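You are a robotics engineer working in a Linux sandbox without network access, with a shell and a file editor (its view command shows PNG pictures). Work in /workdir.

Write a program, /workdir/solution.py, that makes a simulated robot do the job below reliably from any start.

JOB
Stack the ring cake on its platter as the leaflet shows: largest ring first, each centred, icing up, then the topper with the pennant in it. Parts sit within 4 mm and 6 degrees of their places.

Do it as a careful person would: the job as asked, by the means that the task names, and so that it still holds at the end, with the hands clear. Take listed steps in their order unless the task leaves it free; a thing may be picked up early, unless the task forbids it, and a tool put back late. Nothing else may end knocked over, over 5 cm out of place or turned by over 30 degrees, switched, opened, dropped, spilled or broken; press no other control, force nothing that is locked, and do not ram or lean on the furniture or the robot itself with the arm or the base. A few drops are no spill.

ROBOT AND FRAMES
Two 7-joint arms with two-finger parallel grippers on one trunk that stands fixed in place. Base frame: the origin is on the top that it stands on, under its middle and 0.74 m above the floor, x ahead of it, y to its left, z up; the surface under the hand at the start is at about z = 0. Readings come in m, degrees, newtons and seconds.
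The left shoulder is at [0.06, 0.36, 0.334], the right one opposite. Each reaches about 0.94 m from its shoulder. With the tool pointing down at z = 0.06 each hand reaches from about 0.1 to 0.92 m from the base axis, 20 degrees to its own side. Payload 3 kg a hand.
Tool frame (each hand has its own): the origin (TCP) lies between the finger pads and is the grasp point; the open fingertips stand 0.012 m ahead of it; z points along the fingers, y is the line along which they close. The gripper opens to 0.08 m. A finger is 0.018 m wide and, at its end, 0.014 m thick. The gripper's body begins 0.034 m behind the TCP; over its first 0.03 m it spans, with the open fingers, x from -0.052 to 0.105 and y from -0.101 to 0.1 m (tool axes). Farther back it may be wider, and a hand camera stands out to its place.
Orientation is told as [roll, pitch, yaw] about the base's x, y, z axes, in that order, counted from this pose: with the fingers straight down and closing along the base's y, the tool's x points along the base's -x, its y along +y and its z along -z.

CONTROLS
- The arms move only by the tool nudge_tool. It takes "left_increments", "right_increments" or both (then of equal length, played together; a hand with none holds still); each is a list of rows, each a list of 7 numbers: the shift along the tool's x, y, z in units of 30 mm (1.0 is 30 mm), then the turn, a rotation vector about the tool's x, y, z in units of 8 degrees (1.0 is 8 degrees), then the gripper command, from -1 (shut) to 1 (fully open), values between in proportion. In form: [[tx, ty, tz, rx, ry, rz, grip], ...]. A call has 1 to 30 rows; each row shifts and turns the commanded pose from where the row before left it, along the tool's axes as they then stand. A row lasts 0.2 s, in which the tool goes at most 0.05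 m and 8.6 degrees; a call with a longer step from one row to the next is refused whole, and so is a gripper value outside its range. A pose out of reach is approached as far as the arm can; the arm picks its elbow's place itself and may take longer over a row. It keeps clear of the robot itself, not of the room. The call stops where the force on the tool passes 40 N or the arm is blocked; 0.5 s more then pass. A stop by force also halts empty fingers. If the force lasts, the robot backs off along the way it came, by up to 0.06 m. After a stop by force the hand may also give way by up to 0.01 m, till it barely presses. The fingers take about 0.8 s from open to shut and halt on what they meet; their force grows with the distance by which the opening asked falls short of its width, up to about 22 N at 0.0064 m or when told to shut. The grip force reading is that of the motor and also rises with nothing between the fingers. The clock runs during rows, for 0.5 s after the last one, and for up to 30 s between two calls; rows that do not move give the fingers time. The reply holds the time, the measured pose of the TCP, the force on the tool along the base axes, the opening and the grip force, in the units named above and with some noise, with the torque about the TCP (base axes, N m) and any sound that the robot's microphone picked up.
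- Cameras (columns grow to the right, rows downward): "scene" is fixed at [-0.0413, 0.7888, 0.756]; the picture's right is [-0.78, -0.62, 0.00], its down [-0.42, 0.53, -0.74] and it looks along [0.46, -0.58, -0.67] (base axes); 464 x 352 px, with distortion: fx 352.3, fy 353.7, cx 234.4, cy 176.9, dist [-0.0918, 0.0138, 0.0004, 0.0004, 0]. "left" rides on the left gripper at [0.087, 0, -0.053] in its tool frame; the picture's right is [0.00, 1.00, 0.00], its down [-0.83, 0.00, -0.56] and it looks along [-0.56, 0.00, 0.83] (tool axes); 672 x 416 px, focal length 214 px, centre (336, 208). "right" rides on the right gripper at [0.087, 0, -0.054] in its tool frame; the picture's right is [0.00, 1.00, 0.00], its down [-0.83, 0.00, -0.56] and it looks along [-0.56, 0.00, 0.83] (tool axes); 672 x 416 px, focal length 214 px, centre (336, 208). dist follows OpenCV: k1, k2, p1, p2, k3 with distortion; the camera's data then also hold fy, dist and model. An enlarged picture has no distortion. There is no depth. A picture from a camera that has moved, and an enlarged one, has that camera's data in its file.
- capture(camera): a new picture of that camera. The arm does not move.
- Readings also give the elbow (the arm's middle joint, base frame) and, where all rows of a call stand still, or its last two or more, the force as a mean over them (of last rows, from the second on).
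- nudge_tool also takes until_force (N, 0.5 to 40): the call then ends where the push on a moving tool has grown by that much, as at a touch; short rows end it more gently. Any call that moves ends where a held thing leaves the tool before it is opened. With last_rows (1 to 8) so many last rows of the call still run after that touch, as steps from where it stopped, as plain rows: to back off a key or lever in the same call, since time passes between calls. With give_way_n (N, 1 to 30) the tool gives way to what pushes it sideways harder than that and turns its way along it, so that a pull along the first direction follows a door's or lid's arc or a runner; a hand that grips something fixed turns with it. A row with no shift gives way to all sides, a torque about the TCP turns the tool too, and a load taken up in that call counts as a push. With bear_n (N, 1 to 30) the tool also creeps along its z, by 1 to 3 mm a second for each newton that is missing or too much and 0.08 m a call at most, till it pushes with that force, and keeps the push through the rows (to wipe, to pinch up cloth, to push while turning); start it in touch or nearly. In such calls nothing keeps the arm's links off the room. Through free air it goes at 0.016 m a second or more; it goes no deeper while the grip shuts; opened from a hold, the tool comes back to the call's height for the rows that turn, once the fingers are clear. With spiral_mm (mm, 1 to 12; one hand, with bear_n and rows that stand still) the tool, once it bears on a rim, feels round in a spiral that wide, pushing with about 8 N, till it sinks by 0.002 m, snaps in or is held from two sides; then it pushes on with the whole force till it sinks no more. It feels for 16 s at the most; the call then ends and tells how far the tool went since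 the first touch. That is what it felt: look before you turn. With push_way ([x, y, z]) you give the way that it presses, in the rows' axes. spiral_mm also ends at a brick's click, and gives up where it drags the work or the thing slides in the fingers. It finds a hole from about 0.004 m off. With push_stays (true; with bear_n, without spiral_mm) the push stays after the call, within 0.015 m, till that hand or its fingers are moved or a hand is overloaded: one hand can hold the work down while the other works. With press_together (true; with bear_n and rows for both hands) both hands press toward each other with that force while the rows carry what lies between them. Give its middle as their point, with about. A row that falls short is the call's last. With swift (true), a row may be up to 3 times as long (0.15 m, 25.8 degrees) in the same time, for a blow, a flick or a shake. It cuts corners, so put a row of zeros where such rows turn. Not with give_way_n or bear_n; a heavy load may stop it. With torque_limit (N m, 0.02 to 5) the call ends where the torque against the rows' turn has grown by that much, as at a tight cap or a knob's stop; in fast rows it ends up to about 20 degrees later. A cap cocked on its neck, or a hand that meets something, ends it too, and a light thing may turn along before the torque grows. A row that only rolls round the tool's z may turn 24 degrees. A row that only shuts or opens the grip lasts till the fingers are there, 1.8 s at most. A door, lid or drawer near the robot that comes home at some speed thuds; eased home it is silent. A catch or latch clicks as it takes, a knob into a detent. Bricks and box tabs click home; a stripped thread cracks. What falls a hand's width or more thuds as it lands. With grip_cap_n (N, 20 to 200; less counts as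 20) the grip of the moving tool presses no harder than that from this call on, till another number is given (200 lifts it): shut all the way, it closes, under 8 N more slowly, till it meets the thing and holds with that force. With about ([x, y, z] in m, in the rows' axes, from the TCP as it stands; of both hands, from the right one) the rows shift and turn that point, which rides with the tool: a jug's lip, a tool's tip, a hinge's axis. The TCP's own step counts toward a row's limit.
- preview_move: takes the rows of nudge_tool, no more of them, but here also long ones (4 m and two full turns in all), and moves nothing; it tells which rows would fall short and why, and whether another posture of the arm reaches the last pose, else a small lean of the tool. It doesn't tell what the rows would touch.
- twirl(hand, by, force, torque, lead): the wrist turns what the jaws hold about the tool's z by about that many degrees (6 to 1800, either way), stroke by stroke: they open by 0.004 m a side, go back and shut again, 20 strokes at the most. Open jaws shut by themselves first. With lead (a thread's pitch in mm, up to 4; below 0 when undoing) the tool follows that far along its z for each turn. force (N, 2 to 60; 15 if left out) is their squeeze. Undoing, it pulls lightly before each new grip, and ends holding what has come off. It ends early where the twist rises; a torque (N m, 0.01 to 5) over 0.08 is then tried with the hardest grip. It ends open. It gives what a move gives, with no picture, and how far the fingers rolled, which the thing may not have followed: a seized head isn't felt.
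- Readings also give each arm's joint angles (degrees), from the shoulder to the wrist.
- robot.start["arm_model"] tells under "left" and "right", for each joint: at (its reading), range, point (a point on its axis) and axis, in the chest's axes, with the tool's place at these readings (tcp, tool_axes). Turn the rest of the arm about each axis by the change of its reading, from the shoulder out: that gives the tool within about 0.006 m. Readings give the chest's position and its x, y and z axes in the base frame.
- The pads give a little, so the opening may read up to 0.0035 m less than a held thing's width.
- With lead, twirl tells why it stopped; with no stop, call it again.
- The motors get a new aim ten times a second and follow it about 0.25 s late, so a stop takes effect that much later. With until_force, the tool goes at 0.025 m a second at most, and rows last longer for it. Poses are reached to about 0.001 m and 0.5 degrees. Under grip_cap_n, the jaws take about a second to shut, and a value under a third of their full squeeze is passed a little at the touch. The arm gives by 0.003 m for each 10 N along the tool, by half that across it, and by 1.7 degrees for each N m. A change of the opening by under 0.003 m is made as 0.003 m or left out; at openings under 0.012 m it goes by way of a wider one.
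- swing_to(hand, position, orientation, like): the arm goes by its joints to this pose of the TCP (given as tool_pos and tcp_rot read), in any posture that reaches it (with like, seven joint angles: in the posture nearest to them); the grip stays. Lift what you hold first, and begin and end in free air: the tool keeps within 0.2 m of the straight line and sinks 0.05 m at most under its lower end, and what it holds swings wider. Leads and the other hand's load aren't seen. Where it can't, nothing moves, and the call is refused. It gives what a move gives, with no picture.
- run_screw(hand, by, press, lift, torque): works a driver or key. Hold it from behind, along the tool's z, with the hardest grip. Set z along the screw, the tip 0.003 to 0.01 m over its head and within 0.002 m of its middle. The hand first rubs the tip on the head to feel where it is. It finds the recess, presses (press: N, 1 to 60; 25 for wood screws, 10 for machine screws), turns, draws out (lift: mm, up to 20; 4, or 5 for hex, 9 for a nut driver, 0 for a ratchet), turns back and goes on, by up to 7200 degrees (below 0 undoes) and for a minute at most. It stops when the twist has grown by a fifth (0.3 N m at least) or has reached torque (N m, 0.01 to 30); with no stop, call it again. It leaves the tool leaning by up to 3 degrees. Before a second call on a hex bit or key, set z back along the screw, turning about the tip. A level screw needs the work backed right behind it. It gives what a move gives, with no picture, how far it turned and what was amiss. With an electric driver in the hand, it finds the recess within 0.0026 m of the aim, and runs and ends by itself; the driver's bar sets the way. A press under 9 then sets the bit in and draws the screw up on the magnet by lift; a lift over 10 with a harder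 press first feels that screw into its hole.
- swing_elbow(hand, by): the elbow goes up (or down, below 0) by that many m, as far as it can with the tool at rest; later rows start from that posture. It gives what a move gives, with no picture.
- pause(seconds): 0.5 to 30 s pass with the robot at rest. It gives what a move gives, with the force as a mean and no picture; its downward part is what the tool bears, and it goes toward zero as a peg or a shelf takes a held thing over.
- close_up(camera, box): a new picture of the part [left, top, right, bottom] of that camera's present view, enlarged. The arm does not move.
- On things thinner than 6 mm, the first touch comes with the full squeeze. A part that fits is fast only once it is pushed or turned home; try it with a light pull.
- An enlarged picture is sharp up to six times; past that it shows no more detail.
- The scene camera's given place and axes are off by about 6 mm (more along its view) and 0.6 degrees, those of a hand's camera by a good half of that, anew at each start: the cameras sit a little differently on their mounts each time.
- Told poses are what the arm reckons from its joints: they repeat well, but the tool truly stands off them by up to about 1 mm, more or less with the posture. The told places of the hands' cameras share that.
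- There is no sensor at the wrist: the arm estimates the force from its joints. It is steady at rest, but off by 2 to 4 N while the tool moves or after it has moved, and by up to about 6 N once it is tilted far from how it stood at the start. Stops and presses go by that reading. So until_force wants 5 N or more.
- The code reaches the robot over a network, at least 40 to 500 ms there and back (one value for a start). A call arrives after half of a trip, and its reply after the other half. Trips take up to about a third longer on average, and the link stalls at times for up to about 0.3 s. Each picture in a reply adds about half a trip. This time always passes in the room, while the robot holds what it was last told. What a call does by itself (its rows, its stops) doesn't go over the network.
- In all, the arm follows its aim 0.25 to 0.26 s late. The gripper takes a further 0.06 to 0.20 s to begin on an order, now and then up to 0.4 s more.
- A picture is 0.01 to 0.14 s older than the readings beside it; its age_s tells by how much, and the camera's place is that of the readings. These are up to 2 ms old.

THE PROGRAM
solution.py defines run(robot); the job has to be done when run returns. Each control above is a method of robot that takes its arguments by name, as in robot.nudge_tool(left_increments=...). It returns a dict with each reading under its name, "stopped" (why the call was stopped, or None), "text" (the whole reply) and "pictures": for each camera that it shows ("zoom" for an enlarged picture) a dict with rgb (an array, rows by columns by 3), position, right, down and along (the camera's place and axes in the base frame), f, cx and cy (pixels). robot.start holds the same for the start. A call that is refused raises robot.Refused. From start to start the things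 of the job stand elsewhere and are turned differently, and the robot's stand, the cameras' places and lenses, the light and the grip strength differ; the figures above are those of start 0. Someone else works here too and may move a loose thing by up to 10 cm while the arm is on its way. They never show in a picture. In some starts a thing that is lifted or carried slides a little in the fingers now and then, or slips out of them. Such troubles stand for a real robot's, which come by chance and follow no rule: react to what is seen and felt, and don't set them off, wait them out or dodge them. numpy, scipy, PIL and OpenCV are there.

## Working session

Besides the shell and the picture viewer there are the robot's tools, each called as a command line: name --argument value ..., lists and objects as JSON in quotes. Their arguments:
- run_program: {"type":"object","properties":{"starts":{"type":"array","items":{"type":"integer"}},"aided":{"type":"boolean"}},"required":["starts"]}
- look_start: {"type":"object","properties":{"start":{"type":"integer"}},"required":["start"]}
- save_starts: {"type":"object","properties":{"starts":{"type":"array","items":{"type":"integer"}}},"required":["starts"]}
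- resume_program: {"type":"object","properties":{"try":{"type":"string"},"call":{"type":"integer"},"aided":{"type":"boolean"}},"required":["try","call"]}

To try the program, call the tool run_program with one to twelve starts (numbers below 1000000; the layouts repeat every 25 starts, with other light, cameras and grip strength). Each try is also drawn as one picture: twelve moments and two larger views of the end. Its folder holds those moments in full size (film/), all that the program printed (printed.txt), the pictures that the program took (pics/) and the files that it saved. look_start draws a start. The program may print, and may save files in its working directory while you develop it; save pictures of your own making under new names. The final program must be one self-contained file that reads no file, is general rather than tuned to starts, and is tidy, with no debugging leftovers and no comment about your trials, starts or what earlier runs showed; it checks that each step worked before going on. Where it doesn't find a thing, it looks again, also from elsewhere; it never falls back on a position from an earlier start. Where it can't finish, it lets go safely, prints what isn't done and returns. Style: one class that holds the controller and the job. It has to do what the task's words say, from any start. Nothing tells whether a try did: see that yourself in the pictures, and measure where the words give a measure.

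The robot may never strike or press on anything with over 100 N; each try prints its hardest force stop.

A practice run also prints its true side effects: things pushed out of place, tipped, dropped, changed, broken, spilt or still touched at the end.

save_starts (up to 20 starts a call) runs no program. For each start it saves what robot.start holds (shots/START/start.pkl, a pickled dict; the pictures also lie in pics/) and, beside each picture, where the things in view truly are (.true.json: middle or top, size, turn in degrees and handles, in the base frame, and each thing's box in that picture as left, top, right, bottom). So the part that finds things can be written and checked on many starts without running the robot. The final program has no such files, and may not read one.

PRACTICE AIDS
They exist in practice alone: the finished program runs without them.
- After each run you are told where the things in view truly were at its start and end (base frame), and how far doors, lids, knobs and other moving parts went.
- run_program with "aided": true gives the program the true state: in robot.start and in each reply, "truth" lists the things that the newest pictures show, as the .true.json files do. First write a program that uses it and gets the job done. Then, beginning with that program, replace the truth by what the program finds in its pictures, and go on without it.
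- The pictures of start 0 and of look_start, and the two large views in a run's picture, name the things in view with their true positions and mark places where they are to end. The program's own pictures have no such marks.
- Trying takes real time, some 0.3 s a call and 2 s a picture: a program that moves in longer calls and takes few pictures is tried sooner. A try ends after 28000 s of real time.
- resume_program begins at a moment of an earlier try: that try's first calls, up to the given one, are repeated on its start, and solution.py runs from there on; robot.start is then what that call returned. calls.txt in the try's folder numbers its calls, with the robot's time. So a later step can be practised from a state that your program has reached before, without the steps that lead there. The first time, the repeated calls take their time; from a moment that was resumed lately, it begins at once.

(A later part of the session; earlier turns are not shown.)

```bash
cd /workdir && sed -n 1,520p job.py
```

```text
"""Stacks a ring cake on its platter and crowns it with the topper and the pennant.

Things are found in the hands' cameras by their colours and measured by their outlines. Large rings are carried on
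fingers spread in the hole, small ones in a light pinch. Each part is checked in its place before the next is taken.
Lengths are in m; a ring is named by its diameter in mm. A part's frame lies on its axis, where it bears on its seat.
"""
from itertools import product
from types import SimpleNamespace

import cv2
import numpy as np
from scipy.spatial.transform import Rotation

UP = np.array([0.0, 0.0, 1.0])
FINGERS_DOWN = np.diag([-1.0, 1.0, -1.0])
HANDS = ("right", "left")
SIDE = {"right": -1, "left": 1}
OTHER = {"right": "left", "left": "right"}
CAMERA = np.array([0.087, 0.0, -0.053])  # in the tool's frame
HEEL = np.array([0.0, 0.0, -0.207])  # the point of the tool's axis that is nearest to the wrist
WRIST_OFFSET = 0.088
TIP_AHEAD = 0.012
FINGER_HALF = 0.009
FINGER_THICK = 0.01345
SWING_HEIGHT = 0.32
SIGHT_BIAS = 0.0004  # seen at a slant, the seat seems this much farther from the camera than it is

BOARD_HEIGHT = 0.005
RINGS = tuple(range(150, 40, -10))
PARTS = (*RINGS, "topper", "pennant")
SMALL_RINGS = (70, 60, 50)  # those that fit between the fingers
OVER_CAKE = 0.06  # a part nearer than this to the platter's axis is on or over the cake
RING_HEIGHT = 0.013
RING_WALL = 0.0168
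PLATTER_HEIGHT = 0.020
TOPPER_HEIGHT = 0.031
PEG_LENGTH = 0.010
SOCKET_DEPTH = 0.026
TOPPER_RADIUS = 0.0119
FLANGE_RADIUS = 0.016
STICK_RADIUS = 0.003
KNOB = np.array([0.0, 0.0, 0.082])
FLAG_TIP = np.array([0.0, -0.041, 0.0645])

# Colour contrasts, as weights on the logarithms of red, green and blue.
WARM = np.array([1.0, 0.0, -1.0])
RED = np.array([1.0, -1.0, 0.0])
BLUE = np.array([0.0, 1.0, -1.0])
LIGHT = np.full(3, 1 / 3)
ANY = np.zeros(3)
BOARD_COLOUR = np.array([0.0, 0.20, 0.26])


def frame(position, rotation=None):
    """A pose as a 4 x 4 matrix."""
    pose = np.eye(4)
    pose[:3, 3] = position
    if rotation is not None:
        pose[:3, :3] = rotation
    return pose


def turn(vector):
    """The rotation matrix of a rotation vector."""
    return Rotation.from_rotvec(vector).as_matrix()


def facing(yaw, pitch=0.0):
    """A hand's rotation for a yaw and a pitch in degrees; a positive pitch raises its camera."""
    return Rotation.from_euler("yz", [pitch, yaw], degrees=True).as_matrix() @ FINGERS_DOWN


def raised(pose, height):
    """A pose moved straight up."""
    return frame(height * UP) @ pose


def upright(pose):
    """Tells whether a thing stands, rather than lies."""
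    return pose[2, 2] > 0.8


def sideways(pose):
    """Tells whether a hand's fingers point to the side, rather than down."""
    return pose[2, 2] > -0.7


def between(before, after):
    """The shift and the rotation vector that lead from one pose to another, in the axes of the first."""
    change = np.linalg.inv(before) @ after
    return change[:3, 3], Rotation.from_matrix(change[:3, :3]).as_rotvec()


def waypoints(path, step):
    """Fills a path with poses that are one row's shift and turn apart at the most."""
    poses = path[:1]
    for before, after in zip(path, path[1:]):
        shift, spin = between(before, after)
        count = int(np.ceil(max(np.linalg.norm(shift) / step, np.degrees(np.linalg.norm(spin)) / 8.3) - 1e-6))
        poses += [before @ frame(part * shift, turn(part * spin)) for part in np.linspace(0, 1, count + 1)[1:]]
    return poses


def place_points(pose, points):
    """Brings points from the frame of a pose into the outer frame."""
    return points @ pose[:3, :3].T + pose[:3, 3]


def circle(radius, height, count):
    """Points on a level circle round the origin."""
    angle = np.linspace(0, 2 * np.pi, count, endpoint=False)
    return np.c_[radius * np.cos(angle), radius * np.sin(angle), np.full(count, height)]


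def unit(vectors):
    """Vectors scaled to the length 1."""
    return vectors / np.maximum(np.linalg.norm(vectors, axis=-1, keepdims=True), 1e-12)


def longest_run(flags):
    """The first and last index of the longest stretch of true values."""
    changes = np.flatnonzero(np.diff(np.r_[0, flags, 0, 1, 0].astype(int))).reshape(-1, 2)
    return changes[np.diff(changes).argmax()] - [0, 1]


def rim_edge(eye, radius, height, count, side=0):
    """A level circle seen from `eye`: its points and outward normals; with `side`, its near (1) or far (-1) part."""
    points = circle(radius, height, count)
    facing_eye = np.sum(unit(points - height * UP) * unit(eye - points), axis=1)
    points = points[{0: facing_eye < 2, 1: facing_eye > 0.25, -1: facing_eye < -0.02}[side]]
    return points, unit(np.cross(points - eye, np.cross(UP, points)))


def side_edges(eye, radius, heights):
    """The two sides of an upright cylinder seen from `eye`."""
    toward, distance = unit(eye * [1, 1, 0]), np.hypot(*eye[:2])
    if distance < 3 * radius:
        return np.zeros((0, 3)), np.zeros((0, 3))
    aside = np.cross(UP, toward) * np.sqrt(1 - (radius / distance) ** 2)
    normals = np.repeat(toward * radius / distance + [aside, -aside], len(heights), axis=0)
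    return radius * normals + np.outer(np.tile(heights, 2), UP), normals


def foot_edge(eye, radius):
    """The rounded lower end of an upright stick seen from `eye`."""
    ray = unit(radius * UP - eye)
    across = unit(np.cross(ray, UP))
    normals = circle(1, 0, 32)[:, :2] @ [across, np.cross(ray, across)]
    normals = normals[normals[:, 2] < -0.05]
    return radius * (UP + normals), normals


def flag_edges(eye):
    """The two free sides of the pennant's flag seen from `eye`."""
    roots = np.repeat([[0, -0.003, 0.052], [0, -0.003, 0.0775]], 30, axis=0)
    points = roots + np.tile(np.linspace(0.1, 0.85, 30), 2)[:, None] * (FLAG_TIP - roots)
    normals = unit(np.cross(points - eye, FLAG_TIP - roots))
    return points, normals * np.sign(normals[:, 2:] * (roots - FLAG_TIP)[:, 2:])


def mid_radius(size):
    """The radius of the middle of a ring's wall; `size` is the ring's diameter in mm."""
    return size / 2000 - RING_WALL / 2


def ring_edges(eye, size):
    """The inner and outer outline of a ring, whose wall is a rectangle with rounded corners in section."""
    middle = mid_radius(size) + 0.00025
    outward = np.tile(circle(1, 0, max(48, size * 2 // 3)), (2, 1))
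    sight = np.c_[outward @ eye - middle, np.full(len(outward), eye[2] - RING_HEIGHT / 2)]
    sides, spread = np.repeat([1, -1], len(outward) // 2), np.pi / 2
    for _ in range(3):
        angle = np.arctan2(sight[:, 1], sight[:, 0]) + sides * spread
        normal = np.c_[np.cos(angle), np.sin(angle)]
        corner = np.where(normal[:, 1:] > 0, 0.0055, 0.004)
        section = np.sign(normal) * ([RING_WALL / 2 - 0.00025, RING_HEIGHT / 2] - corner) + corner * normal
        spread = np.arccos(np.minimum(np.sum(section * normal, axis=1) / np.linalg.norm(sight, axis=1), 1))
    section += [middle, RING_HEIGHT / 2]
    return section[:, :1] * outward + section[:, 1:] * UP, normal[:, :1] * outward + normal[:, 1:] * UP


def fences(board):
    """Points that mark off the leaflet behind the board and the trug, with what is in it, at the board's right end."""
    (near, right), (far, left) = board
    leaflet = [[far + 0.013 + z / 2, (left + right) / 2 + y, z, 0]
               for y in np.arange(-0.225, 0.23, 0.015) for z in np.arange(0, 0.27, 0.015)]
    section = ((0.01, 0.02), (0.01, 0.035), (0.01, 0.05), (0.01, 0.065), (0.03, 0.07), (0.06, 0.08), (0.09, 0.085))
    trug = [[x, right - out, z, 0] for x in np.arange(near - 0.015, far + 0.03, 0.015) for out, z in section]
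    return np.array(leaflet + trug)


class RingCake:
    """The controller of both arms, what they know of the table, and the job."""

    def __init__(self, robot):
        self.robot = robot
        self.readings = robot.start
        chest = np.array(robot.start["chest position"])
        self.shoulder = {h: chest + robot.start["arm_model"][h]["point"][0] for h in HANDS}
        self.aim = {h: self.tool(h) for h in HANDS}  # the commanded poses
        self.opening = {h: 0.08 for h in HANDS}  # the commanded openings
        self.held = {h: None for h in HANDS}  # the load's name and its pose in the tool's frame
        self.working = set(HANDS)  # the hands that are not parked
        self.hand = HANDS[0]  # the hand that was last sent somewhere
        self.mount = {h: np.eye(4) for h in HANDS}  # corrections of the cameras' poses
        self.cast = {h: np.zeros(3, np.float32) for h in HANDS}  # corrections of their colours
        self.camera = {h: self.view(h, robot.start["pictures"][h]) for h in HANDS}
        self.board = None  # two opposite corners
        self.area = None  # the points of the ground grid on which things may lie
        self.fixtures = np.zeros((0, 4))
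        self.things = {}  # the poses in which things were last seen
        self.home = {}  # and those in which they were first seen
        self.stack = []  # the parts that are on the platter
        self.done = 0  # how many of them were found in their places
        self.upset = False  # whether the last attempt may have disturbed the part beneath
        self.undermined = False  # whether the top ring lacks a sound bed
        self.icing_up = True  # whether it shows its icing

    # ------------------------------------------------------------------ controller

    def tool(self, hand):
        """A hand's measured pose."""
        rotation = Rotation.from_euler("xyz", self.readings[hand + "_tcp_rot"], degrees=True)
        return frame(self.readings[hand + "_tool_pos"], rotation.as_matrix() @ FINGERS_DOWN)

    def nudge(self, hand, rows, **options):
        """Plays rows with one hand and returns why they were stopped, if they were."""
        self.readings = self.robot.nudge_tool(**{hand + "_increments": rows}, **options)
        return self.readings["stopped"]

    def move(self, hand, path, step=0.04, settle=1, **options):
        """Moves a hand through a list of poses. Fails if it meets something, falls short or loses its load."""
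        for _ in range(12):
            poses = waypoints([self.aim[hand], *path], step)
            poses += poses[-1:] * settle
            rows = [np.r_[shift / 0.03, np.degrees(spin) / 8, self.opening[hand] / 0.04 - 1].tolist()
                    for shift, spin in map(between, poses, poses[1:31])]
            stopped = self.nudge(hand, rows, **options) if rows else None
            self.aim[hand], path = poses[len(rows)], poses[len(rows) + 1:]
            if stopped or np.linalg.norm((self.tool(hand) - self.aim[hand])[:3, 3]) > 0.004:
                self.aim[hand], self.upset = self.tool(hand), True
                if "left the tool" not in str(stopped) or not self.feels_hold(hand):
                    return False
                nearest = np.linalg.norm((poses - self.aim[hand]) * [0.3, 0.3, 0.3, 1], axis=(1, 2)).argmin()
                path = poses[nearest + 1:] or poses[-1:]
            elif not path:
                return True
        return False

    def set_opening(self, hand, width):
        """Drives the fingers to an opening and returns their measured opening and force."""
        self.opening[hand] = width
        if self.nudge(hand, [[0.0] * 6 + [float(width / 0.04 - 1)]] * 2):
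            self.aim[hand] = self.tool(hand)
        return self.readings[hand + "_gripper_width"], self.readings[hand + "_gripper_force"]

    def feels_hold(self, hand):
        """Tells whether something keeps the fingers from closing or from spreading."""
        pinching = self.held[hand] and self.held[hand][0] in SMALL_RINGS
        for _ in range(3):
            width, force = self.readings[hand + "_gripper_width"], self.readings[hand + "_gripper_force"]
            if (force > 0.35 and width > 0.004) or (not pinching and self.opening[hand] - width > 0.0006):
                return True
            self.readings = self.robot.pause(seconds=0.5)
        return False

    def posture(self, hand, pose):
        """How far the wrist is from the shoulder, across the tool and in all, and the angle of the last joint."""
        outward = pose[:3, :3].T @ (place_points(pose, HEEL) - self.shoulder[hand])
        across = np.hypot(*outward[:2]) - WRIST_OFFSET
        roll = (SIDE[hand] * np.degrees(np.arctan2(-outward[1], -outward[0])) + 225) % 360 - 225
        return across, np.hypot(across, outward[2]), roll

    def grazes_cake(self, hand, pose):
        """Tells whether the wrist, which lies crosswise on the shoulder's side of the hand, comes too near the cake."""
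        heel = place_points(pose, HEEL)
        aside = unit(np.cross(pose[:3, 2], heel - self.shoulder[hand]))
        wrist = heel + WRIST_OFFSET * np.cross(pose[:3, 2], aside) + np.outer(np.linspace(-0.09, 0.09, 5), aside)
        for name in self.stack:
            radius, height = (name / 2000, RING_HEIGHT) if name in RINGS else (FLANGE_RADIUS, TOPPER_HEIGHT)
            x, y, z = (wrist - self.things[name][:3, 3]).T
            if np.hypot(np.maximum(np.hypot(x, y) - radius, 0), np.maximum(z - height, 0)).min() < 0.077:
                return True
        return False

    def ease(self, hand, pose):
        """Rates how well an arm reaches a pose: 1 with room to spare, below 0 not at all."""
        if sideways(pose):
            outward = (pose[:3, 3] - self.shoulder[hand]) * [1, 1, 0]
            aligned = unit(pose[:3, 2] * [1, 1, 0]) @ unit(turn(-0.9 * SIDE[hand] * UP) @ outward)
            return min((aligned - 0.95) / 0.05, (np.linalg.norm(outward) - 0.5) / 0.05, -2 * pose[2, 0])
        if self.grazes_cake(hand, pose):
            return -1.0
        across, span, roll = self.posture(hand, pose)
        apart = np.hypot(*(place_points(pose, HEEL) - self.shoulder[OTHER[hand]])[:2])
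        near = min(across - 0.195, span - 0.222, apart - 0.235) / 0.03
        return min(near, (0.709 - span) / 0.06, (roll + 180) / 70, (95 - roll) / 50, 1.0)

    # ------------------------------------------------------------------ room

    def shape(self, name):
        """Balls (x, y, z, radius) that fill a thing, in the thing's frame."""
        if name in RINGS:
            parts = [(circle(mid_radius(name), RING_HEIGHT / 2, name // 3), RING_WALL / 2)]
        elif name == "platter":
            parts = [(circle(radius, -0.01, count), 0.01) for radius, count in ((0.08, 60), (0.05, 20), (0.02, 8))]
        elif name == "topper":
            parts = [(circle(0.011, 0.003, 10), 0.005), (np.outer([0.001, 0.012, 0.022], UP), 0.012)]
        else:
            flag = [[0, -out, z] for z in (0.058, 0.065, 0.072) for out in np.arange(0.006, 0.04, 0.006)]
            parts = [(np.outer(np.arange(0.004, 0.082, 0.004), UP), 0.0045), (np.array(flag), 0.004)]
        return np.vstack([np.c_[points, np.full(len(points), radius)] for points, radius in parts])

    def obstacles(self, *ignored):
        """Balls that fill all that is known to stand on the table, but for the ignored things."""
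        balls = [self.fixtures]
        for name, pose in self.things.items():
            if name not in ignored:
                shape = self.shape(name)
                balls.append(np.c_[place_points(pose, shape[:, :3]), shape[:, 3]])
        return np.vstack(balls)

    def hand_boxes(self, opening, load=None):
        """The centres and half sizes of boxes that fill the hand and its load, in the tool's frame."""
        spans = [(-0.02, 0.02, -0.102, 0.102, -0.11, -0.034), (-0.055, 0.03, -0.018, 0.018, -0.11, -0.05),
                 (0.02, 0.118, -0.016, 0.016, -0.1, -0.048), (-0.05, 0.05, -0.05, 0.093, -0.3, -0.11)]
        for side in (1, -1):
            for half, faces, back, front in ((0.009, (0, 0.014), -0.008, TIP_AHEAD),
                                             (0.0105, (0.003, 0.021), -0.02, -0.008),
                                             (0.0105, (0.003, 0.026), -0.034, -0.02)):
                spans.append((-half, half, *sorted(side * (opening / 2 + face) for face in faces), back, front))
        spans = np.array(spans)
        centres, halves = (spans[:, ::2] + spans[:, 1::2]) / 2, (spans[:, 1::2] - spans[:, ::2]) / 2
        if load:
            shape = self.shape(load[0])[::2]
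            centres = np.vstack([centres, place_points(load[1], shape[:, :3])])
            halves = np.vstack([halves, 0.8 * np.repeat(shape[:, 3:], 3, axis=1)])
        return centres, halves

    def clearance(self, pose, boxes, balls):
        """The smallest gap between the boxes of a hand in a pose and the balls, up to 0.05 m."""
        local = (balls[:, :3] - pose[:3, 3]) @ pose[:3, :3]
        near = (np.abs(local[:, :2]).max(1) < 0.18) & (local[:, 2] < 0.14)
        outside = np.abs(local[near, None] - boxes[0]) - boxes[1]
        gaps = np.linalg.norm(np.maximum(outside, 0), axis=2) + np.minimum(outside.max(2), 0) - balls[near, 3:]
        return gaps.min(initial=0.05)

    def travel(self, hand, goal):
        """Brings a hand to a pose, once the other one is out of the way."""
        if OTHER[hand] in self.working and not self.park(OTHER[hand]):
            return False
        self.working.add(hand)
        self.hand = hand
        return self.swing(hand, goal)

    def swing(self, hand, goal):
        """Brings a hand to a pose by its joints, high above everything."""
        start, above = (raised(pose, max(0, SWING_HEIGHT + 0.1 * sideways(pose) - pose[2, 3]))
                        for pose in (self.aim[hand], goal))
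        self.move(hand, [start], step=0.048, settle=0)
        if self.aim[hand][2, 3] < start[2, 3] - 0.04:
            return False
        heel = place_points(above, HEEL) - self.shoulder[hand]
        wrist = (100, 60, -140) if sideways(goal) else (0, 60, self.posture(hand, above)[2])
        like = np.r_[-SIDE[hand] * np.degrees(np.arctan2(heel[1], heel[0])), 0, 0, 120, wrist]
        angles = Rotation.from_matrix(above[:3, :3] @ FINGERS_DOWN).as_euler("xyz", degrees=True)
        try:
            self.readings = self.robot.swing_to(hand=hand, position=above[:3, 3].tolist(),
                                                orientation=angles.tolist(), like=like.tolist())
        except self.robot.Refused:
            return not sideways(goal) and self.cross(hand, goal)
        self.aim[hand] = self.tool(hand) if self.readings["stopped"] else above
        return not self.readings["stopped"] and self.move(hand, [goal], step=0.048)

    def cross(self, hand, goal):
        """Brings a hand to a pose by a low arc that keeps it and its load clear of all things."""
        start, load, base = self.aim[hand], self.held[hand], self.shoulder[hand]
        ends = np.array([start[:3, 3], goal[:3, 3]]) - base
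        swing = np.radians(SIDE[hand] * (self.posture(hand, goal)[2] - self.posture(hand, start)[2]))
        swing += np.diff(np.arctan2(ends[:, 1], ends[:, 0]))[0]
        lean = Rotation.from_matrix((turn(swing * UP) @ start[:3, :3]).T @ goal[:3, :3]).as_rotvec()
        step = 0.028 if load else 0.04
        count = int(max(np.linalg.norm((ends[1] - ends[0])[:2]) / step,
                        np.degrees(np.hypot(swing, np.linalg.norm(lean))) / 7.5)) + 1
        nearest = min(0.34, *np.hypot(ends[:, 0], ends[:, 1]))
        boxes = self.hand_boxes(self.opening[hand], load)
        balls = self.obstacles(load and load[0])
        margin, floor = (0.016, 0.028) if load else (0.025, 0.05)
        path = []
        for part in np.linspace(0, 1, count + 1):
            point = ends[0] + part * (ends[1] - ends[0])
            point[:2] *= max(1, nearest / np.hypot(*point[:2]))
            pose = frame(base + point, turn(part * swing * UP) @ start[:3, :3] @ turn(part * lean))
            if load:
                pose[2, 3] = min(start[2, 3], goal[2, 3])
            lowest = (place_points(pose, boxes[0])[:, 2] - boxes[1] @ np.abs(pose[2, :3])).min()
            pose[2, 3] += max(0, BOARD_HEIGHT + floor - lowest)
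            while (self.clearance(pose, boxes, balls) < margin or self.grazes_cake(hand, pose)) and pose[2, 3] < 0.4:
                pose[2, 3] += 0.005
            path.append(pose)
        heights = np.array([pose[2, 3] for pose in path])
        heights = np.max([heights, np.r_[heights[1:], 0], np.r_[0, heights[:-1]]], axis=0)
        heights = np.minimum(np.maximum.accumulate(heights), np.maximum.accumulate(heights[::-1])[::-1])
        for pose, height in zip(path, heights):
            pose[2, 3] = height
        return self.move(hand, path + [goal], step=0.04 if load else 0.048)

    def park(self, hand):
        """Puts a hand out of the way, beside its shoulder."""
        parked = self.swing(hand, frame(self.shoulder[hand] + [0.13, 0.35 * SIDE[hand], 0.02], facing(30 * SIDE[hand])))
        if parked:
            self.working.discard(hand)
        return parked

    def look_down(self, hand, spot, height):
        """Brings a camera, that of `hand` if it can, over a spot, facing down, and takes a picture."""
        balls, rotations = self.obstacles(), [facing(yaw, 20) for yaw in range(0, 360, 15)]
        over = [frame(np.r_[spot[:2], height] - rotation @ CAMERA, rotation) for rotation in rotations]
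        for hand in (hand, OTHER[hand]):
            boxes, roll = self.hand_boxes(self.opening[hand]), self.posture(hand, self.aim[hand])[2]
            poses = [pose for pose in over if self.ease(hand, pose) > 0 and self.clearance(pose, boxes, balls) > 0.025]
            poses.sort(key=lambda pose: abs(self.posture(hand, pose)[2] - roll) / 180 - self.ease(hand, pose))
            if poses and not self.held[hand] and self.travel(hand, poses[0]):
                return self.look(hand)
        return None

    # ------------------------------------------------------------------ vision

    def view(self, hand, picture):
        """A picture, as logarithms of its colours, with the camera's corrected pose."""
        axes = Rotation.from_matrix(np.c_[picture["right"], picture["down"], picture["along"]]).as_matrix()
        return SimpleNamespace(hand=hand, tool=self.tool(hand), opening=self.readings[hand + "_gripper_width"],
                               eye=frame(picture["position"], axes) @ self.mount[hand],
                               f=picture["f"], centre=np.array([picture["cx"], picture["cy"]]) - 0.5,
                               colour=np.log(np.asarray(picture["rgb"], np.float32) + 8))

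    def look(self, hand, point=None, zoom=1.0):
        """Takes a picture with a hand's camera, enlarged round a point if one is given."""
        if point is None:
            return self.view(hand, self.robot.capture(camera=hand)["pictures"][hand])
        camera = self.camera[hand]
        size = np.array(camera.colour.shape[1::-1])
        pixel = self.project(camera, place_points(camera.tool @ np.linalg.inv(self.tool(hand)), point))
        half = size / zoom / 2
        pixel = np.clip(np.nan_to_num(pixel), half, size - half)
        box = [*(pixel - half).tolist(), *(pixel + half).tolist()]
        return self.view(hand, self.robot.close_up(camera=hand, box=box)["pictures"]["zoom"])

    def project(self, view, points):
        """The pixels at which points appear; NaN for those behind the camera."""
        local = (points - view.eye[:3, 3]) @ view.eye[:3, :3]
        return view.centre + view.f * local[..., :2] / np.where(local[..., 2:] > 0.02, local[..., 2:], np.nan)

    def sample(self, view, points):
        """The colours seen at a table of points, freed of the camera's colour cast; NaN outside the picture."""
        if not points.size:
            return points
        pixels = np.nan_to_num(self.project(view, points), nan=-9).clip(-9, 9000).astype(np.float32)
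        return cv2.remap(view.colour, pixels, None, cv2.INTER_LINEAR, borderValue=(np.nan,) * 3) - self.cast[view.hand]

    def outline(self, name, pose, eye):
        """A thing's edges seen from `eye`, in its own frame: points, normals, and the contrast that falls across."""
        eye = place_points(np.linalg.inv(pose), eye)
        if name in self.stack and name in RINGS:
            points, normals = ring_edges(eye, name)
            inner = np.hypot(points[:, 0], points[:, 1]) < mid_radius(name)
            parts = [(points[inner], normals[inner], WARM if name > 130 else LIGHT)]
        elif name in RINGS:
            parts = [(*ring_edges(eye, name), WARM)]
        elif name == "platter":
            parts = [(*rim_edge(eye, 0.0795, 0, 120), LIGHT), (*rim_edge(eye, 0.083, 0, 120), -LIGHT)]
        elif name == "topper":
            side = -1 if eye[2] > TOPPER_HEIGHT else 1
            parts = [(*rim_edge(eye, TOPPER_RADIUS, TOPPER_HEIGHT, 48, side), -side * RED),
                     (*rim_edge(eye, TOPPER_RADIUS, 0.0231, 48, 1), RED),
                     (*rim_edge(eye, TOPPER_RADIUS, 0.0159, 48, 1), -RED),
                     (*rim_edge(eye, TOPPER_RADIUS, 0.0071, 48, 1), RED),
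                     (*side_edges(eye, TOPPER_RADIUS, np.r_[0.009:0.0151:0.001, 0.024:0.0301:0.001]), RED)]
            if unit(eye - TOPPER_HEIGHT * UP)[2] > 0.2:
                parts.append((*rim_edge(eye, 0.00345, TOPPER_HEIGHT, 32), -LIGHT))
            if unit(eye)[2] < -0.8:
                parts = [(*rim_edge(eye, FLANGE_RADIUS, 0, 48), -LIGHT)]
        else:
            grips = [np.linalg.inv(load[1])[2, 3] for load in self.held.values() if load and load[0] == name]
            bare = grips or not upright(pose)
            top = 0.014 if grips and unit(eye[:2])[1] < -0.9 else min([0.071, *grips]) - 0.019
            parts = [(*side_edges(eye, STICK_RADIUS, np.arange(0.003 if bare else 0.029, top, 0.001)), ANY),
                     (*side_edges(eye, 0.0045, KNOB[2] + np.linspace(-0.001, 0.001, 5)), WARM)]
            if bare:
                parts.append((*foot_edge(eye, STICK_RADIUS), ANY))
            if bare and not grips:
                parts.append((*flag_edges(eye), -BLUE))
        return [np.vstack([np.broadcast_to(part[column], part[0].shape) for part in parts]) for column in range(3)]

    def hidden(self, view, points, balls):
        """Tells which points lie behind one of the balls or behind a finger of the hand that looks."""
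        rays = points - view.eye[:3, 3]
        length = np.linalg.norm(rays, axis=1, keepdims=True)
        centres = balls[:, :3] - view.eye[:3, 3]
        along = rays / length @ centres.T
        behind = (np.sum(centres ** 2, axis=1) - along ** 2 < balls[:, 3] ** 2) & (along < length - balls[:, 3])
        centres, halves = (part[4:] for part in self.hand_boxes(view.opening))
        centres = centres - place_points(np.linalg.inv(view.tool), view.eye[:3, 3])
        rays = (rays @ view.tool[:3, :3])[:, None] + 1e-9
        middle, half = centres / rays, np.abs(halves / rays)
        return behind.any(1) | ((middle - half).max(2) < np.minimum((middle + half).min(2), 1)).any(1)

    def edges(self, view, name, pose, reach, balls):
        """Searches across a thing's expected outline.

        Returns the outline's visible points, their normals, the offsets of the edges found (NaN where
        there is none) and the size of a pixel there.
        """
        points, normals, contrast = self.outline(name, pose, view.eye[:3, 3])
        points, normals = place_points(pose, points), normals @ pose[:3, :3].T
        pixel = 1e-4 / np.linalg.norm(self.project(view, points + 1e-4 * normals) - self.project(view, points), axis=1)
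        step = np.maximum(np.nan_to_num(pixel) / 2, reach / 16)
        ticks = np.arange(-21, 22)
        colours = self.sample(view, points[:, None] + (step[:, None] * ticks)[..., None] * normals[:, None])
        visible = np.isfinite(colours[:, 16:27]).all((1, 2)) & ~self.hidden(view, points, balls)
```

```bash
cd /workdir && sed -n 520,920p job.py
```

```text
        visible = np.isfinite(colours[:, 16:27]).all((1, 2)) & ~self.hidden(view, points, balls)
        points, normals, contrast, pixel, step, colours = (
            array[visible] for array in (points, normals, contrast, pixel, step, colours))
        inside = (colours[:, :-10] + colours[:, 2:-8]) / 2
        change = np.nan_to_num(inside - (colours[:, 8:-2] + colours[:, 10:]) / 2)
        signed = contrast.any(1, keepdims=True)
        strength = np.where(signed, np.einsum("pkc,pc->pk", change, contrast), np.linalg.norm(change, axis=2))
        if name in RINGS or name == "pennant":
            golden = (inside @ WARM > (0.3 if name in RINGS else 0.15)) & (inside @ RED < 0.6)
            strength *= golden | (contrast @ BLUE < 0)[:, None]
        distance = np.abs(ticks[5:-5]) * step[:, None] / np.maximum(reach, 2 * pixel)[:, None]
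        best = np.argmax(strength * (1 - 0.3 * distance ** 2) * (distance <= 1), axis=1)
        rows = np.arange(len(best))
        window = np.exp(np.nan_to_num(colours[rows[:, None], best[:, None] + np.arange(11)]))
        fall = -np.diff(np.einsum("pkc,pc->pk", window, np.where(signed, contrast, change[rows, best])), axis=1)
        fall = np.maximum(fall - 0.4 * fall.max(1, keepdims=True), 0) + 1e-9
        offsets = (ticks[best] + fall @ np.arange(0.5, 10) / fall.sum(1)) * step
        return points, normals, np.where(strength[rows, best] > 0.25, offsets, np.nan), pixel

    def fit(self, views, guesses, reach=0.01, camera_error=(0.0005, 0.002)):
        """Refines the poses of things, and of the cameras on their mounts, by the edges in the views.

        `guesses` gives each thing's pose and its spread (level, height, tilt). Returns the poses, the
        share of each outline that was found, and the corrections of the two cameras.
        """
        spread = [[level, level, height, tilt, tilt, tilt] for _, (level, height, tilt) in guesses.values()]
        spread = np.r_[np.ravel(spread), np.tile(np.repeat(camera_error, 3), 2)]
        state, poses, share = np.zeros(len(spread)), {}, {}
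        for reach in (reach, reach, reach / 2, 0.003, 0.002, 0.001, None):
            steps = [frame(part[:3], turn(part[3:])) for part in state.reshape(-1, 6)]
            for (name, (pose, _)), change in zip(guesses.items(), state.reshape(-1, 6)):
                poses[name] = frame(pose[:3, 3] + change[:3], turn(pose[:3, :3] @ change[3:]) @ pose[:3, :3])
            if reach is None:
                return poses, share, dict(zip(HANDS, steps[-2:]))
            slopes, misses, tolerances = [], [], []
            for index, name in enumerate(guesses):
                balls, found = self.screens(name, poses), []
                for view in views:
                    camera = len(guesses) + HANDS.index(view.hand)
                    eye = view.eye @ steps[camera]
                    points, normals, offsets, pixel = self.edges(SimpleNamespace(**{**vars(view), "eye": eye}),
                                                                 name, poses[name], reach, balls)
                    found.append(np.abs(offsets) < np.maximum(pixel, 0.0008))
                    slope = np.zeros((len(points), len(steps), 2, 3))
                    slope[:, index, 0], slope[:, camera, 0] = normals, -normals @ eye[:3, :3]
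                    slope[:, index, 1] = np.cross(points - poses[name][:3, 3], normals) @ poses[name][:3, :3]
                    slope[:, camera, 1] = -np.cross(points - eye[:3, 3], normals) @ eye[:3, :3]
                    noise, seen = np.hypot(pixel, 0.0004), np.isfinite(offsets)
                    slopes.append((slope.reshape(-1, len(spread)) * spread / noise[:, None])[seen])
                    misses.append((offsets / noise)[seen])
                    tolerances.append((np.maximum(reach / 4, pixel / 2) / noise)[seen])
                found = np.concatenate(found)
                share[name] = found.sum() / max(len(found), 30)
            slopes, misses, tolerances = np.vstack(slopes), np.concatenate(misses), np.concatenate(tolerances)
            change = np.zeros(len(spread))
            for _ in range(5):
                weighted = slopes.T / (1 + ((misses - slopes @ change) / tolerances) ** 2)
                change = np.linalg.solve(weighted @ slopes + np.eye(len(spread)),
                                         weighted @ misses - state / np.maximum(spread, 1e-12))
            state += change * spread

    def screens(self, name, poses):
        """The balls that may hide a part of the thing."""
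        shapes = [np.zeros((0, 4))]
        carried = {load[0]: self.tool(hand) @ load[1] for hand, load in self.held.items() if load}
        on_top = name in self.stack or name in carried
        for other, pose in {**self.things, **carried, **poses}.items():
            if other not in (name, "platter") and not (on_top and other in self.stack):
                shape = self.shape(other)
                shapes.append(np.c_[place_points(pose, shape[:, :3]), shape[:, 3]])
        return np.vstack(shapes)

    def flag_share(self, views, poses):
        """For each pose of the pennant, the share of its flag's visible points that lie on blue in the views."""
        roots = np.outer(np.linspace(0.054, 0.076, 5), UP)
        flag = np.vstack([roots + part * (FLAG_TIP - roots) for part in np.linspace(0.45, 0.95, 11)])
        points, balls = np.stack([place_points(pose, flag) for pose in poses]), self.screens("pennant", {})
        blue = np.array([-self.sample(view, points) @ BLUE / 0.5 for view in views]).clip(0, 1)
        for values, view in zip(blue, views):
            values[self.hidden(view, points.reshape(-1, 3), balls).reshape(values.shape)] = np.nan
        return np.nansum(blue, axis=(0, 2)) / np.maximum(np.isfinite(blue).sum(axis=(0, 2)), len(flag) / 2)

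    def follow_flag(self, views, pose):
        """Turns the pennant's pose about its stick till the flag lies on the blue in the views."""
        poses = [pose @ frame(0, turn(angle * UP)) for angle in np.radians(np.arange(-40, 41))]
        shares = self.flag_share(views, poses)
        return poses[shares.argmax()] if np.ptp(shares) > 0.15 else pose

    def probes(self, name, stance):
        """Pairs of points in a thing's frame, and the contrast that is expected from the first to the second."""
        if name in RINGS:
            middle = mid_radius(name)
            return [(circle(middle + side * 0.006, 0.008, 16), circle(middle + side * 0.0145, 0.008, 16), WARM / 0.8)
                    for side in (1, -1)]
        if name == "platter":
            return [(circle(radius, 0, 32), circle(0.0812, 0, 32), LIGHT / 0.3) for radius in (0.076, 0.086)]
        if name == "topper" and upright(stance):
            return [(circle(0.006, 0.026, 12), circle(0.026, 0.026, 12), RED / 0.6)]
        if name == "topper" and stance[2, 2] < -0.8:
            flange = circle(0.012, 0, 12)
            return [(flange, 1.9 * flange, LIGHT / 0.8), (0.25 * flange - PEG_LENGTH * UP, flange, WARM / 0.3),
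                    (flange, 1.9 * flange, WARM / 0.25)]
        if name == "topper":
            arc = circle(TOPPER_RADIUS, 0, 8)[3:6]
            low, white, high, flange = (arc + height * UP for height in (0.0115, 0.0195, 0.027, 0.003))
            return [(low, white, RED / 0.6), (high, white, RED / 0.6), (low, flange * [1.3, 1.3, 1], RED / 0.6),
                    (high[::2], high[::2] * [0, 2.4, 1], RED / 0.6), (flange * [1.3, 1.3, 1], low, LIGHT / 0.5)]
        flag = np.array([[0, -0.01, 0.059], [0, -0.01, 0.069], [0, -0.018, 0.064], [0, -0.028, 0.064]])
        pairs = [(np.outer([0.03, 0.037, 0.044, 0.05], UP), flag, WARM / 1.2), (np.tile(KNOB, (4, 1)), flag, WARM / 2)]
        if upright(stance):
            return pairs + [(np.tile(KNOB, (6, 1)), circle(0.01, KNOB[2], 6), WARM / 0.6)]
        stick = np.outer([0.005, 0.018, 0.032, 0.046, 0.082], UP)
        aside = unit(np.cross(stance[2, :3], UP)) * 0.009
        around = np.array([[0, -0.024, 0.048], [0, -0.033, 0.054], [0, -0.033, 0.075], [0, -0.022, 0.081]])
        pairs += [(np.repeat(around, 3, axis=0), np.tile(flag[:3], (4, 1)), BLUE / 0.3)]
        return pairs + [(stick, stick + side * aside, WARM / 0.6) for side in (1, -1)]

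    def ground(self, height):
        """A level grid of points, 2 mm apart, over the space ahead of the robot."""
        x, y = np.meshgrid(np.arange(0.08, 0.66, 0.002), np.arange(-0.5, 0.75, 0.002), indexing="ij")
        return np.stack([x, y, np.full_like(x, height)], axis=-1)

    def search(self, name, views, stances):
        """Slides a thing's probes over the board in each stance and returns the best pose with its score."""
        best, best_score, ground, area = None, 0.0, self.ground(0), self.area
        for other in set(RINGS) & set(self.things) - {name}:
            if name in RINGS and abs(other - name) < 35:
                area = area & (np.linalg.norm(ground[..., :2] - self.things[other][:2, 3], axis=2) > 0.015)
        for view in views:
            plans = {}
            for stance in stances:
                score, count = 0, 0
                for first, second, contrast in self.probes(name, stance):
                    for pair in zip(place_points(stance, first), place_points(stance, second)):
                        values = []
                        for x, y, z in np.rint(np.array(pair) / 0.002).astype(int):
                            key = (z, *contrast)
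                            if key not in plans:
                                plan = self.sample(view, self.ground(z * 0.002)) @ contrast.astype(np.float32)
                                plans[key] = np.pad(plan, 50, constant_values=np.nan)
                            values.append(plans[key][50 + x:x - 50, 50 + y:y - 50])
                        score, count = score + np.fmin(np.fmax(values[0] - values[1], 0), 1), count + 1
                score = cv2.GaussianBlur(score / count, (0, 0), 0.8) * area
                cell = np.unravel_index(score.argmax(), score.shape)
                if score[cell] > best_score:
                    best, best_score = frame(ground[cell]) @ stance, score[cell]
        return best, best_score

    # ------------------------------------------------------------------ finding

    def find_board(self, views):
        """Finds the board as the large cool-coloured patch on the table, and each camera's colour cast on it."""
        ground = self.ground(BOARD_HEIGHT)
        warmth = np.nan_to_num(np.fmin.reduce([self.sample(view, ground) @ WARM for view in views]), nan=1)
        level = np.percentile(warmth, 15)
        rows = longest_run((warmth < level + 0.12).mean(1) > 0.12)
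        columns = longest_run((warmth[rows[0]:rows[1] + 1] < level + 0.35).mean(0) > 0.15)
        if level > 0.15 or np.ptp(rows) < 120 or np.ptp(columns) < 350:
            return False
        self.board = ground[rows, columns, :2]
        self.area = np.all(np.abs(ground[..., :2] - self.board.mean(0)) < np.ptp(self.board, axis=0) / 2 + 0.02, axis=2)
        self.fixtures = fences(self.board)
        for view in views:
            colours = self.sample(view, ground)[self.area]
            bare = colours[colours @ WARM < np.nanpercentile(colours @ WARM, 50)]
            self.cast[view.hand] += np.median(bare, axis=0) - BOARD_COLOUR
        return True

    def stances(self, name):
        """The ways in which a thing may rest, each as a list of poses; the usual one comes first."""
        if name == "pennant":  # standing, lying on the board, lying along the platter's rim
            ways = [(-0.001, 0, [0], 30), (0.003, 89, [0, 180], 6), (0.023, 89, [35, 145], 6)]
        elif name == "topper":  # standing, lying, upside down
            ways = [(0.013, 0, [0], 360), (0.016, 99, [0], 12), (TOPPER_HEIGHT, 180, [0], 360)]
        elif name == "platter":
            ways = [(PLATTER_HEIGHT, 0, [0], 360)]
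        else:  # flat, leaning on something
            ways = [(0, 0, [0], 360), (0.01, 20, [0], 45)]
        return [[frame((BOARD_HEIGHT + height) * UP, Rotation.from_euler("zyz", angles, degrees=True).as_matrix())
                 for angles in product(rolls, [tilt], range(0, 360, step))] for height, tilt, rolls, step in ways]

    def spot(self, name, views, ways=None):
        """Searches the views for a thing, and notes the pose that explains its colours and its outline best.

        The pennant shows by its outline and by its flag; it is only taken to have fallen where both agree.
        """
        best, best_score = None, 0
        for rank, stances in enumerate(ways or self.stances(name)):
            pose, score = self.search(name, views, stances)
            if score > 0.45:
                poses, share, _ = self.fit(views, {name: (pose, (0.005, 0.004, 0.2) if rank else (0.005, 0, 0))}, 0.004)
                signs = [share[name], *(self.flag_share(views, [poses[name]]) if name == "pennant" else ())]
                score += sum(signs) - 0.08 * (rank > 0)
                if (min(signs) if rank else max(signs)) > 0.45 and score > best_score:
                    best, best_score = poses[name], score
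        if best is not None:
            self.note(name, best)
        return best is not None

    def note(self, name, pose):
        """Notes where a thing is; what stands on the platter goes with it."""
        if name == "platter" and self.stack:
            shift = frame(pose[:3, 3] - self.things[name][:3, 3])
            self.things.update({part: shift @ self.things[part] for part in self.stack})
        self.things[name] = pose
        self.home.setdefault(name, pose)

    def see(self, view, name, shifts=([0, 0, 0],)):
        """Tells whether a resting thing is about where it was, or at one of the shifts from there, and notes it."""
        spread, reach = ((0.002, 0, 0.02), 0.003) if name == "pennant" else ((0.01, 0, 0), 0.01)
        if not upright(self.things[name]):
            spread, reach = (0.003, 0.0005, 0.04), 0.005
        fits = []
        for shift in shifts:
            fits.append(self.fit([view], {name: (frame(shift) @ self.things[name], spread)}, reach))
            if fits[-1][1][name] > 0.9:
                break
        poses, share, _ = max(fits, key=lambda fit: fit[1][name])
        found = share[name] > (0.25 if name == "pennant" else 0.45)
        if found:
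            self.note(name, poses[name])
        return found

    def find(self, name):
        """Looks for a thing from above: first where it was last, then all along the board."""
        spots = [self.things[name][:2, 3]] if name in self.things else []
        spots += list(self.board.mean(0) + [(0, 0), (0, 0.28), (0, -0.28), (-0.08, 0.14), (-0.08, -0.14)])
        for spot in spots:
            hand = "left" if spot[1] > 0.15 else "right"
            view = self.look_down(hand, spot, 0.36)
            if view and self.spot(name, [view]):
                if self.things[name][2, 2] > 0.99 and name != "pennant":
                    return True
                spot = self.things[name][:2, 3]
                views = [self.look_down(hand, spot + shift, 0.25) for shift in ((0.05, 0.07), (0.05, -0.07))]
                if self.spot(name, [view, *filter(None, views)]):
                    return True
        return False

    def enlarge(self, view, name):
        """Returns an enlarged picture of the ring below the camera, and its pose, with the height told by its size."""
        pose = self.things[name]
        view = self.look(view.hand, place_points(pose, RING_HEIGHT * UP), 1750 * (view.eye - pose)[2, 3] / (name + 15))
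        return view, self.fit([view], {name: (pose, (0.002, 0.01, 0))}, 0.003)[0][name]

    def shows_icing(self, view, name, pose):
        """Tells whether the white marks of icing are seen on the outer slope of a ring."""
        warmth = self.sample(view, place_points(pose, circle(mid_radius(name) + 0.0048, 0.0115, 720))[None]) @ WARM
        return np.mean(warmth < 0.7 * np.nanmedian(warmth)) > 0.02

    def hole_is_clear(self, view, name, pose):
        """Tells whether a ring's hole is free of bright crust, as it is unless the ring beneath lies astray."""
        radii = np.r_[mid_radius(name), (name / 2000 - RING_WALL) * np.linspace(0.3, 0.85, 8)]
        points = np.stack([place_points(pose, circle(radius, RING_HEIGHT / 2, 90)) for radius in radii])
        gold = np.exp(self.sample(view, points)) @ WARM
        return np.mean(gold[1:] > 0.62 * np.nanmedian(gold[0])) < 0.08

    def browning(self, name, upper):
        """The spectrum of a ring's browning along the circle on which ring `upper` rests, or None if it isn't seen."""
        centre = self.things[name][:3, 3]
        view = self.look_down(self.hand, centre, centre[2] + 0.2)
        if not view or not self.see(view, name):
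            return None
        view, pose = self.enlarge(view, name)
        radii = mid_radius(upper) + np.linspace(0, 0.003, 16)
        rounded = np.maximum(np.abs(radii - mid_radius(name)) - 0.0027, 0)
        heights = RING_HEIGHT - 0.0055 + np.sqrt(0.0055 ** 2 - rounded ** 2)
        points = np.stack([place_points(pose, circle(*band, 360)) for band in zip(radii, heights)])
        bands = (self.sample(view, points) @ RED).reshape(4, 4, -1).mean(1)
        spectrum = np.fft.rfft(np.nan_to_num(bands - np.nanmean(bands)))[:, :25] * np.sqrt(np.arange(25))
        spectrum[:, :3] = 0
        return spectrum / np.linalg.norm(spectrum)

    def find_turn(self, name):
        """Notes how a ring is turned against the one that is to bear it, by the pattern of browning that they share."""
        lower, upper = self.browning(name + 10, name), self.browning(name, name)
        if lower is not None and upper is not None:
            match = 180 * np.fft.irfft(np.sum(upper * lower.conj(), axis=0), 360)
            if match.max() > 0.55:
                self.things[name] = self.things[name] @ frame(0, turn(np.radians(match.argmax()) * UP))

    def survey(self):
        """Finds the board and the things on it, and calibrates the hands' cameras on the rings."""
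        for x, pitch in ((0.42, 22), (0.38, 10), (0.46, 0)):
            views = [self.look(hand) for hand, y in (("right", -0.1), ("left", 0.34))
                     if self.travel(hand, frame([x, y, 0.28], facing(0, pitch)))]
            if self.find_board(views):
                break
        else:
            return False
        for name in (*RINGS, "platter", "topper", "pennant"):
            pose, score = self.search(name, views, self.stances(name)[0])
            if score > 0.45:
                self.things[name] = pose
        for hand, y, yaw, pitch in (("left", 0.27, -110, 10), ("left", 0.17, 70, 0),
                                    ("right", -0.23, 110, 10), ("right", -0.03, -70, 0)):
            pose = frame([*(self.board.mean(0) + [0.04, y]), 0.16], facing(yaw, pitch))
            while self.clearance(pose, self.hand_boxes(self.opening[hand]), self.obstacles()) < 0.03:
                pose = raised(pose, 0.01)
            if self.travel(hand, pose):
                views.append(self.look(hand))
        rings = {name: (self.things[name], (0.01, 0.0002, 0)) for name in RINGS if name in self.things}
        if len(rings) < 3:
            return False
        self.mount = self.fit(views, rings, 0.012, camera_error=(0.004, 0.007))[2]
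        for view in (*views, *self.camera.values()):
            view.eye = view.eye @ self.mount[view.hand]
        self.find_board(views[:2])
        for name in (*RINGS, "platter", "topper", "pennant"):
            if not self.spot(name, views, self.stances(name)[:1]):
                self.things.pop(name, None)
        for name, holder in (("topper", (0.005, 0.024)), ("pennant", (0.01, 0.018))):
            if name in self.things:
                self.fixtures = np.vstack([self.fixtures, [*self.things[name][:2, 3], *holder]])
        return "platter" in self.things or self.find("platter")

    # ------------------------------------------------------------------ planning

    def seat(self, name):
        """The pose in which a part is to end. Each ring is turned against the one below, so that it beds in calmly."""
        platter = self.things["platter"][:3, 3]
        if name in RINGS:
            level = RINGS.index(name)
            return frame(platter + level * RING_HEIGHT * UP, turn(np.radians(15) * level * UP))
        if name == "topper":
            axis = 0.75 * self.things[RINGS[-1]][:2, 3] + 0.25 * platter[:2]
            return frame([*axis, platter[2] + len(RINGS) * RING_HEIGHT])
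        return frame(place_points(self.things["topper"], (TOPPER_HEIGHT - SOCKET_DEPTH) * UP))

    def off_centre(self, pose):
        """The distance of a pose from the platter's axis."""
        return np.hypot(*(pose - self.things["platter"])[:2, 3])

    def grip_plan(self, name):
        """Returns the opening to arrive with, the opening that holds, and the fingers' offset from the axis."""
        if name == "topper":
            return 0.042, 0.017, 0.0
        if name == "pennant":
            return 0.024, 0.0, 0.0
        if name in SMALL_RINGS:
            return min(0.08, name / 1000 + 0.018), name / 1000 - 0.005, 0.0
        hole = name / 2000 - RING_WALL
        reach = min(np.sqrt(hole ** 2 - FINGER_HALF ** 2), 0.0507)
        touch = 2 * (reach - FINGER_THICK)
        return touch - 0.013, touch + 0.0024, 1.05 * (np.sqrt(hole ** 2 - reach ** 2) - FINGER_HALF)

    def grasp(self, name, yaw, pitch):
        """The pose of the hand in the frame of the thing that it holds."""
        rotation, lean = facing(yaw, pitch), np.radians(pitch)
        if name in RINGS:
            back = TIP_AHEAD + (FINGER_HALF * np.sin(lean) - 0.0065) / np.cos(lean)
            return frame(0.008 * UP - back * rotation[:, 2] + self.grip_plan(name)[2] * facing(yaw)[:, 0], rotation)
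        if abs(pitch) < 45:
            return frame((0.02 if name == "topper" else 0.071) * UP, rotation)
        height, back = (0.02, 0.006) if name == "topper" else (0.044, 0.01 + FINGER_HALF * np.cos(lean))
        return frame(height * UP - back * rotation[:, 2], rotation)

    def wide_enough(self, name, grip):
        """The opening with which to arrive for a grip; one that lies askew to the part needs more."""
        slant = abs(grip[2, 1])
        if name == "pennant":
            return (0.024 + 0.014 * slant) / np.sqrt(1.001 - slant ** 2)
        return 0.056 if name == "topper" and slant > 0.1 else self.grip_plan(name)[0]

    def grip_choices(self, hand, name, pose, pitch):
        """The ways to hold a thing in a pose with level jaws: score, roll of the wrist, yaw and pose of the hand."""
        boxes = self.hand_boxes(self.grip_plan(name)[0])
        below = ("platter", *self.stack) if self.off_centre(pose) < OVER_CAKE and pitch >= 0 else ()
        balls = self.obstacles(name, *below)
        balls = balls[np.linalg.norm(balls[:, :2] - pose[:2, 3], axis=1) < 0.25]
        choices = []
        for yaw in range(0, 360, 10):
            grasp = pose @ self.grasp(name, yaw, pitch)
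            ease = min(self.ease(hand, grasp), self.ease(hand, raised(grasp, 0.05)))
            if ease > 0 and abs(grasp[2, 1]) < 0.1 and (upright(pose) or (grasp[2, 2] < -0.85 and grasp[2, 0] > -0.2)):
                room = min(self.clearance(raised(grasp, z), boxes, balls) for z in (0, 0.03, 0.07))
                if room > 0.001:
                    choices.append((ease + 2 * min(room / 0.012, 1), self.posture(hand, grasp)[2], yaw, grasp))
        return choices

    def plan(self, name):
        """Chooses how to bring a part to its seat: the hand, its grip on the part, and its pose at the end.

        A part that sits far astray on the cake, or on a bad bed, goes back to the board to bare the one beneath.
        """
        best, best_score, pose = None, -np.inf, self.things[name]
        astray = name in self.stack and name != "pennant" and (self.undermined or self.off_centre(pose) > 0.006)
        target = self.home[name] if astray else self.seat(name)
        pitches = (-85, -75) if not upright(pose) else (0,) if name == "pennant" else (0, 10, 18, 24, 32, 40)
        for hand, pitch in product(HANDS, pitches):
            picks, drops = (self.grip_choices(hand, name, place, pitch) for place in (pose, target))
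            effort = abs(pose[1, 3] - self.shoulder[hand][1]) + upright(pose) * pitch / 25
            roll = self.posture(hand, self.aim[hand])[2]
            for (pick_score, pick_roll, yaw, _), (drop_score, drop_roll, drop_yaw, release) in product(picks, drops):
                twist = 0 if sideways(release) else abs(drop_roll - pick_roll)
                if twist > 150 or (name in RINGS[1:] and (drop_yaw - yaw) % 30):
                    continue
                if name == "pennant" and yaw % 180 != 90 * upright(pose):
                    continue
                score = pick_score + drop_score - twist / 150 - abs(pick_roll - roll) / 500 - effort
                score += 0.5 * (name not in RINGS and drop_yaw == yaw)
```

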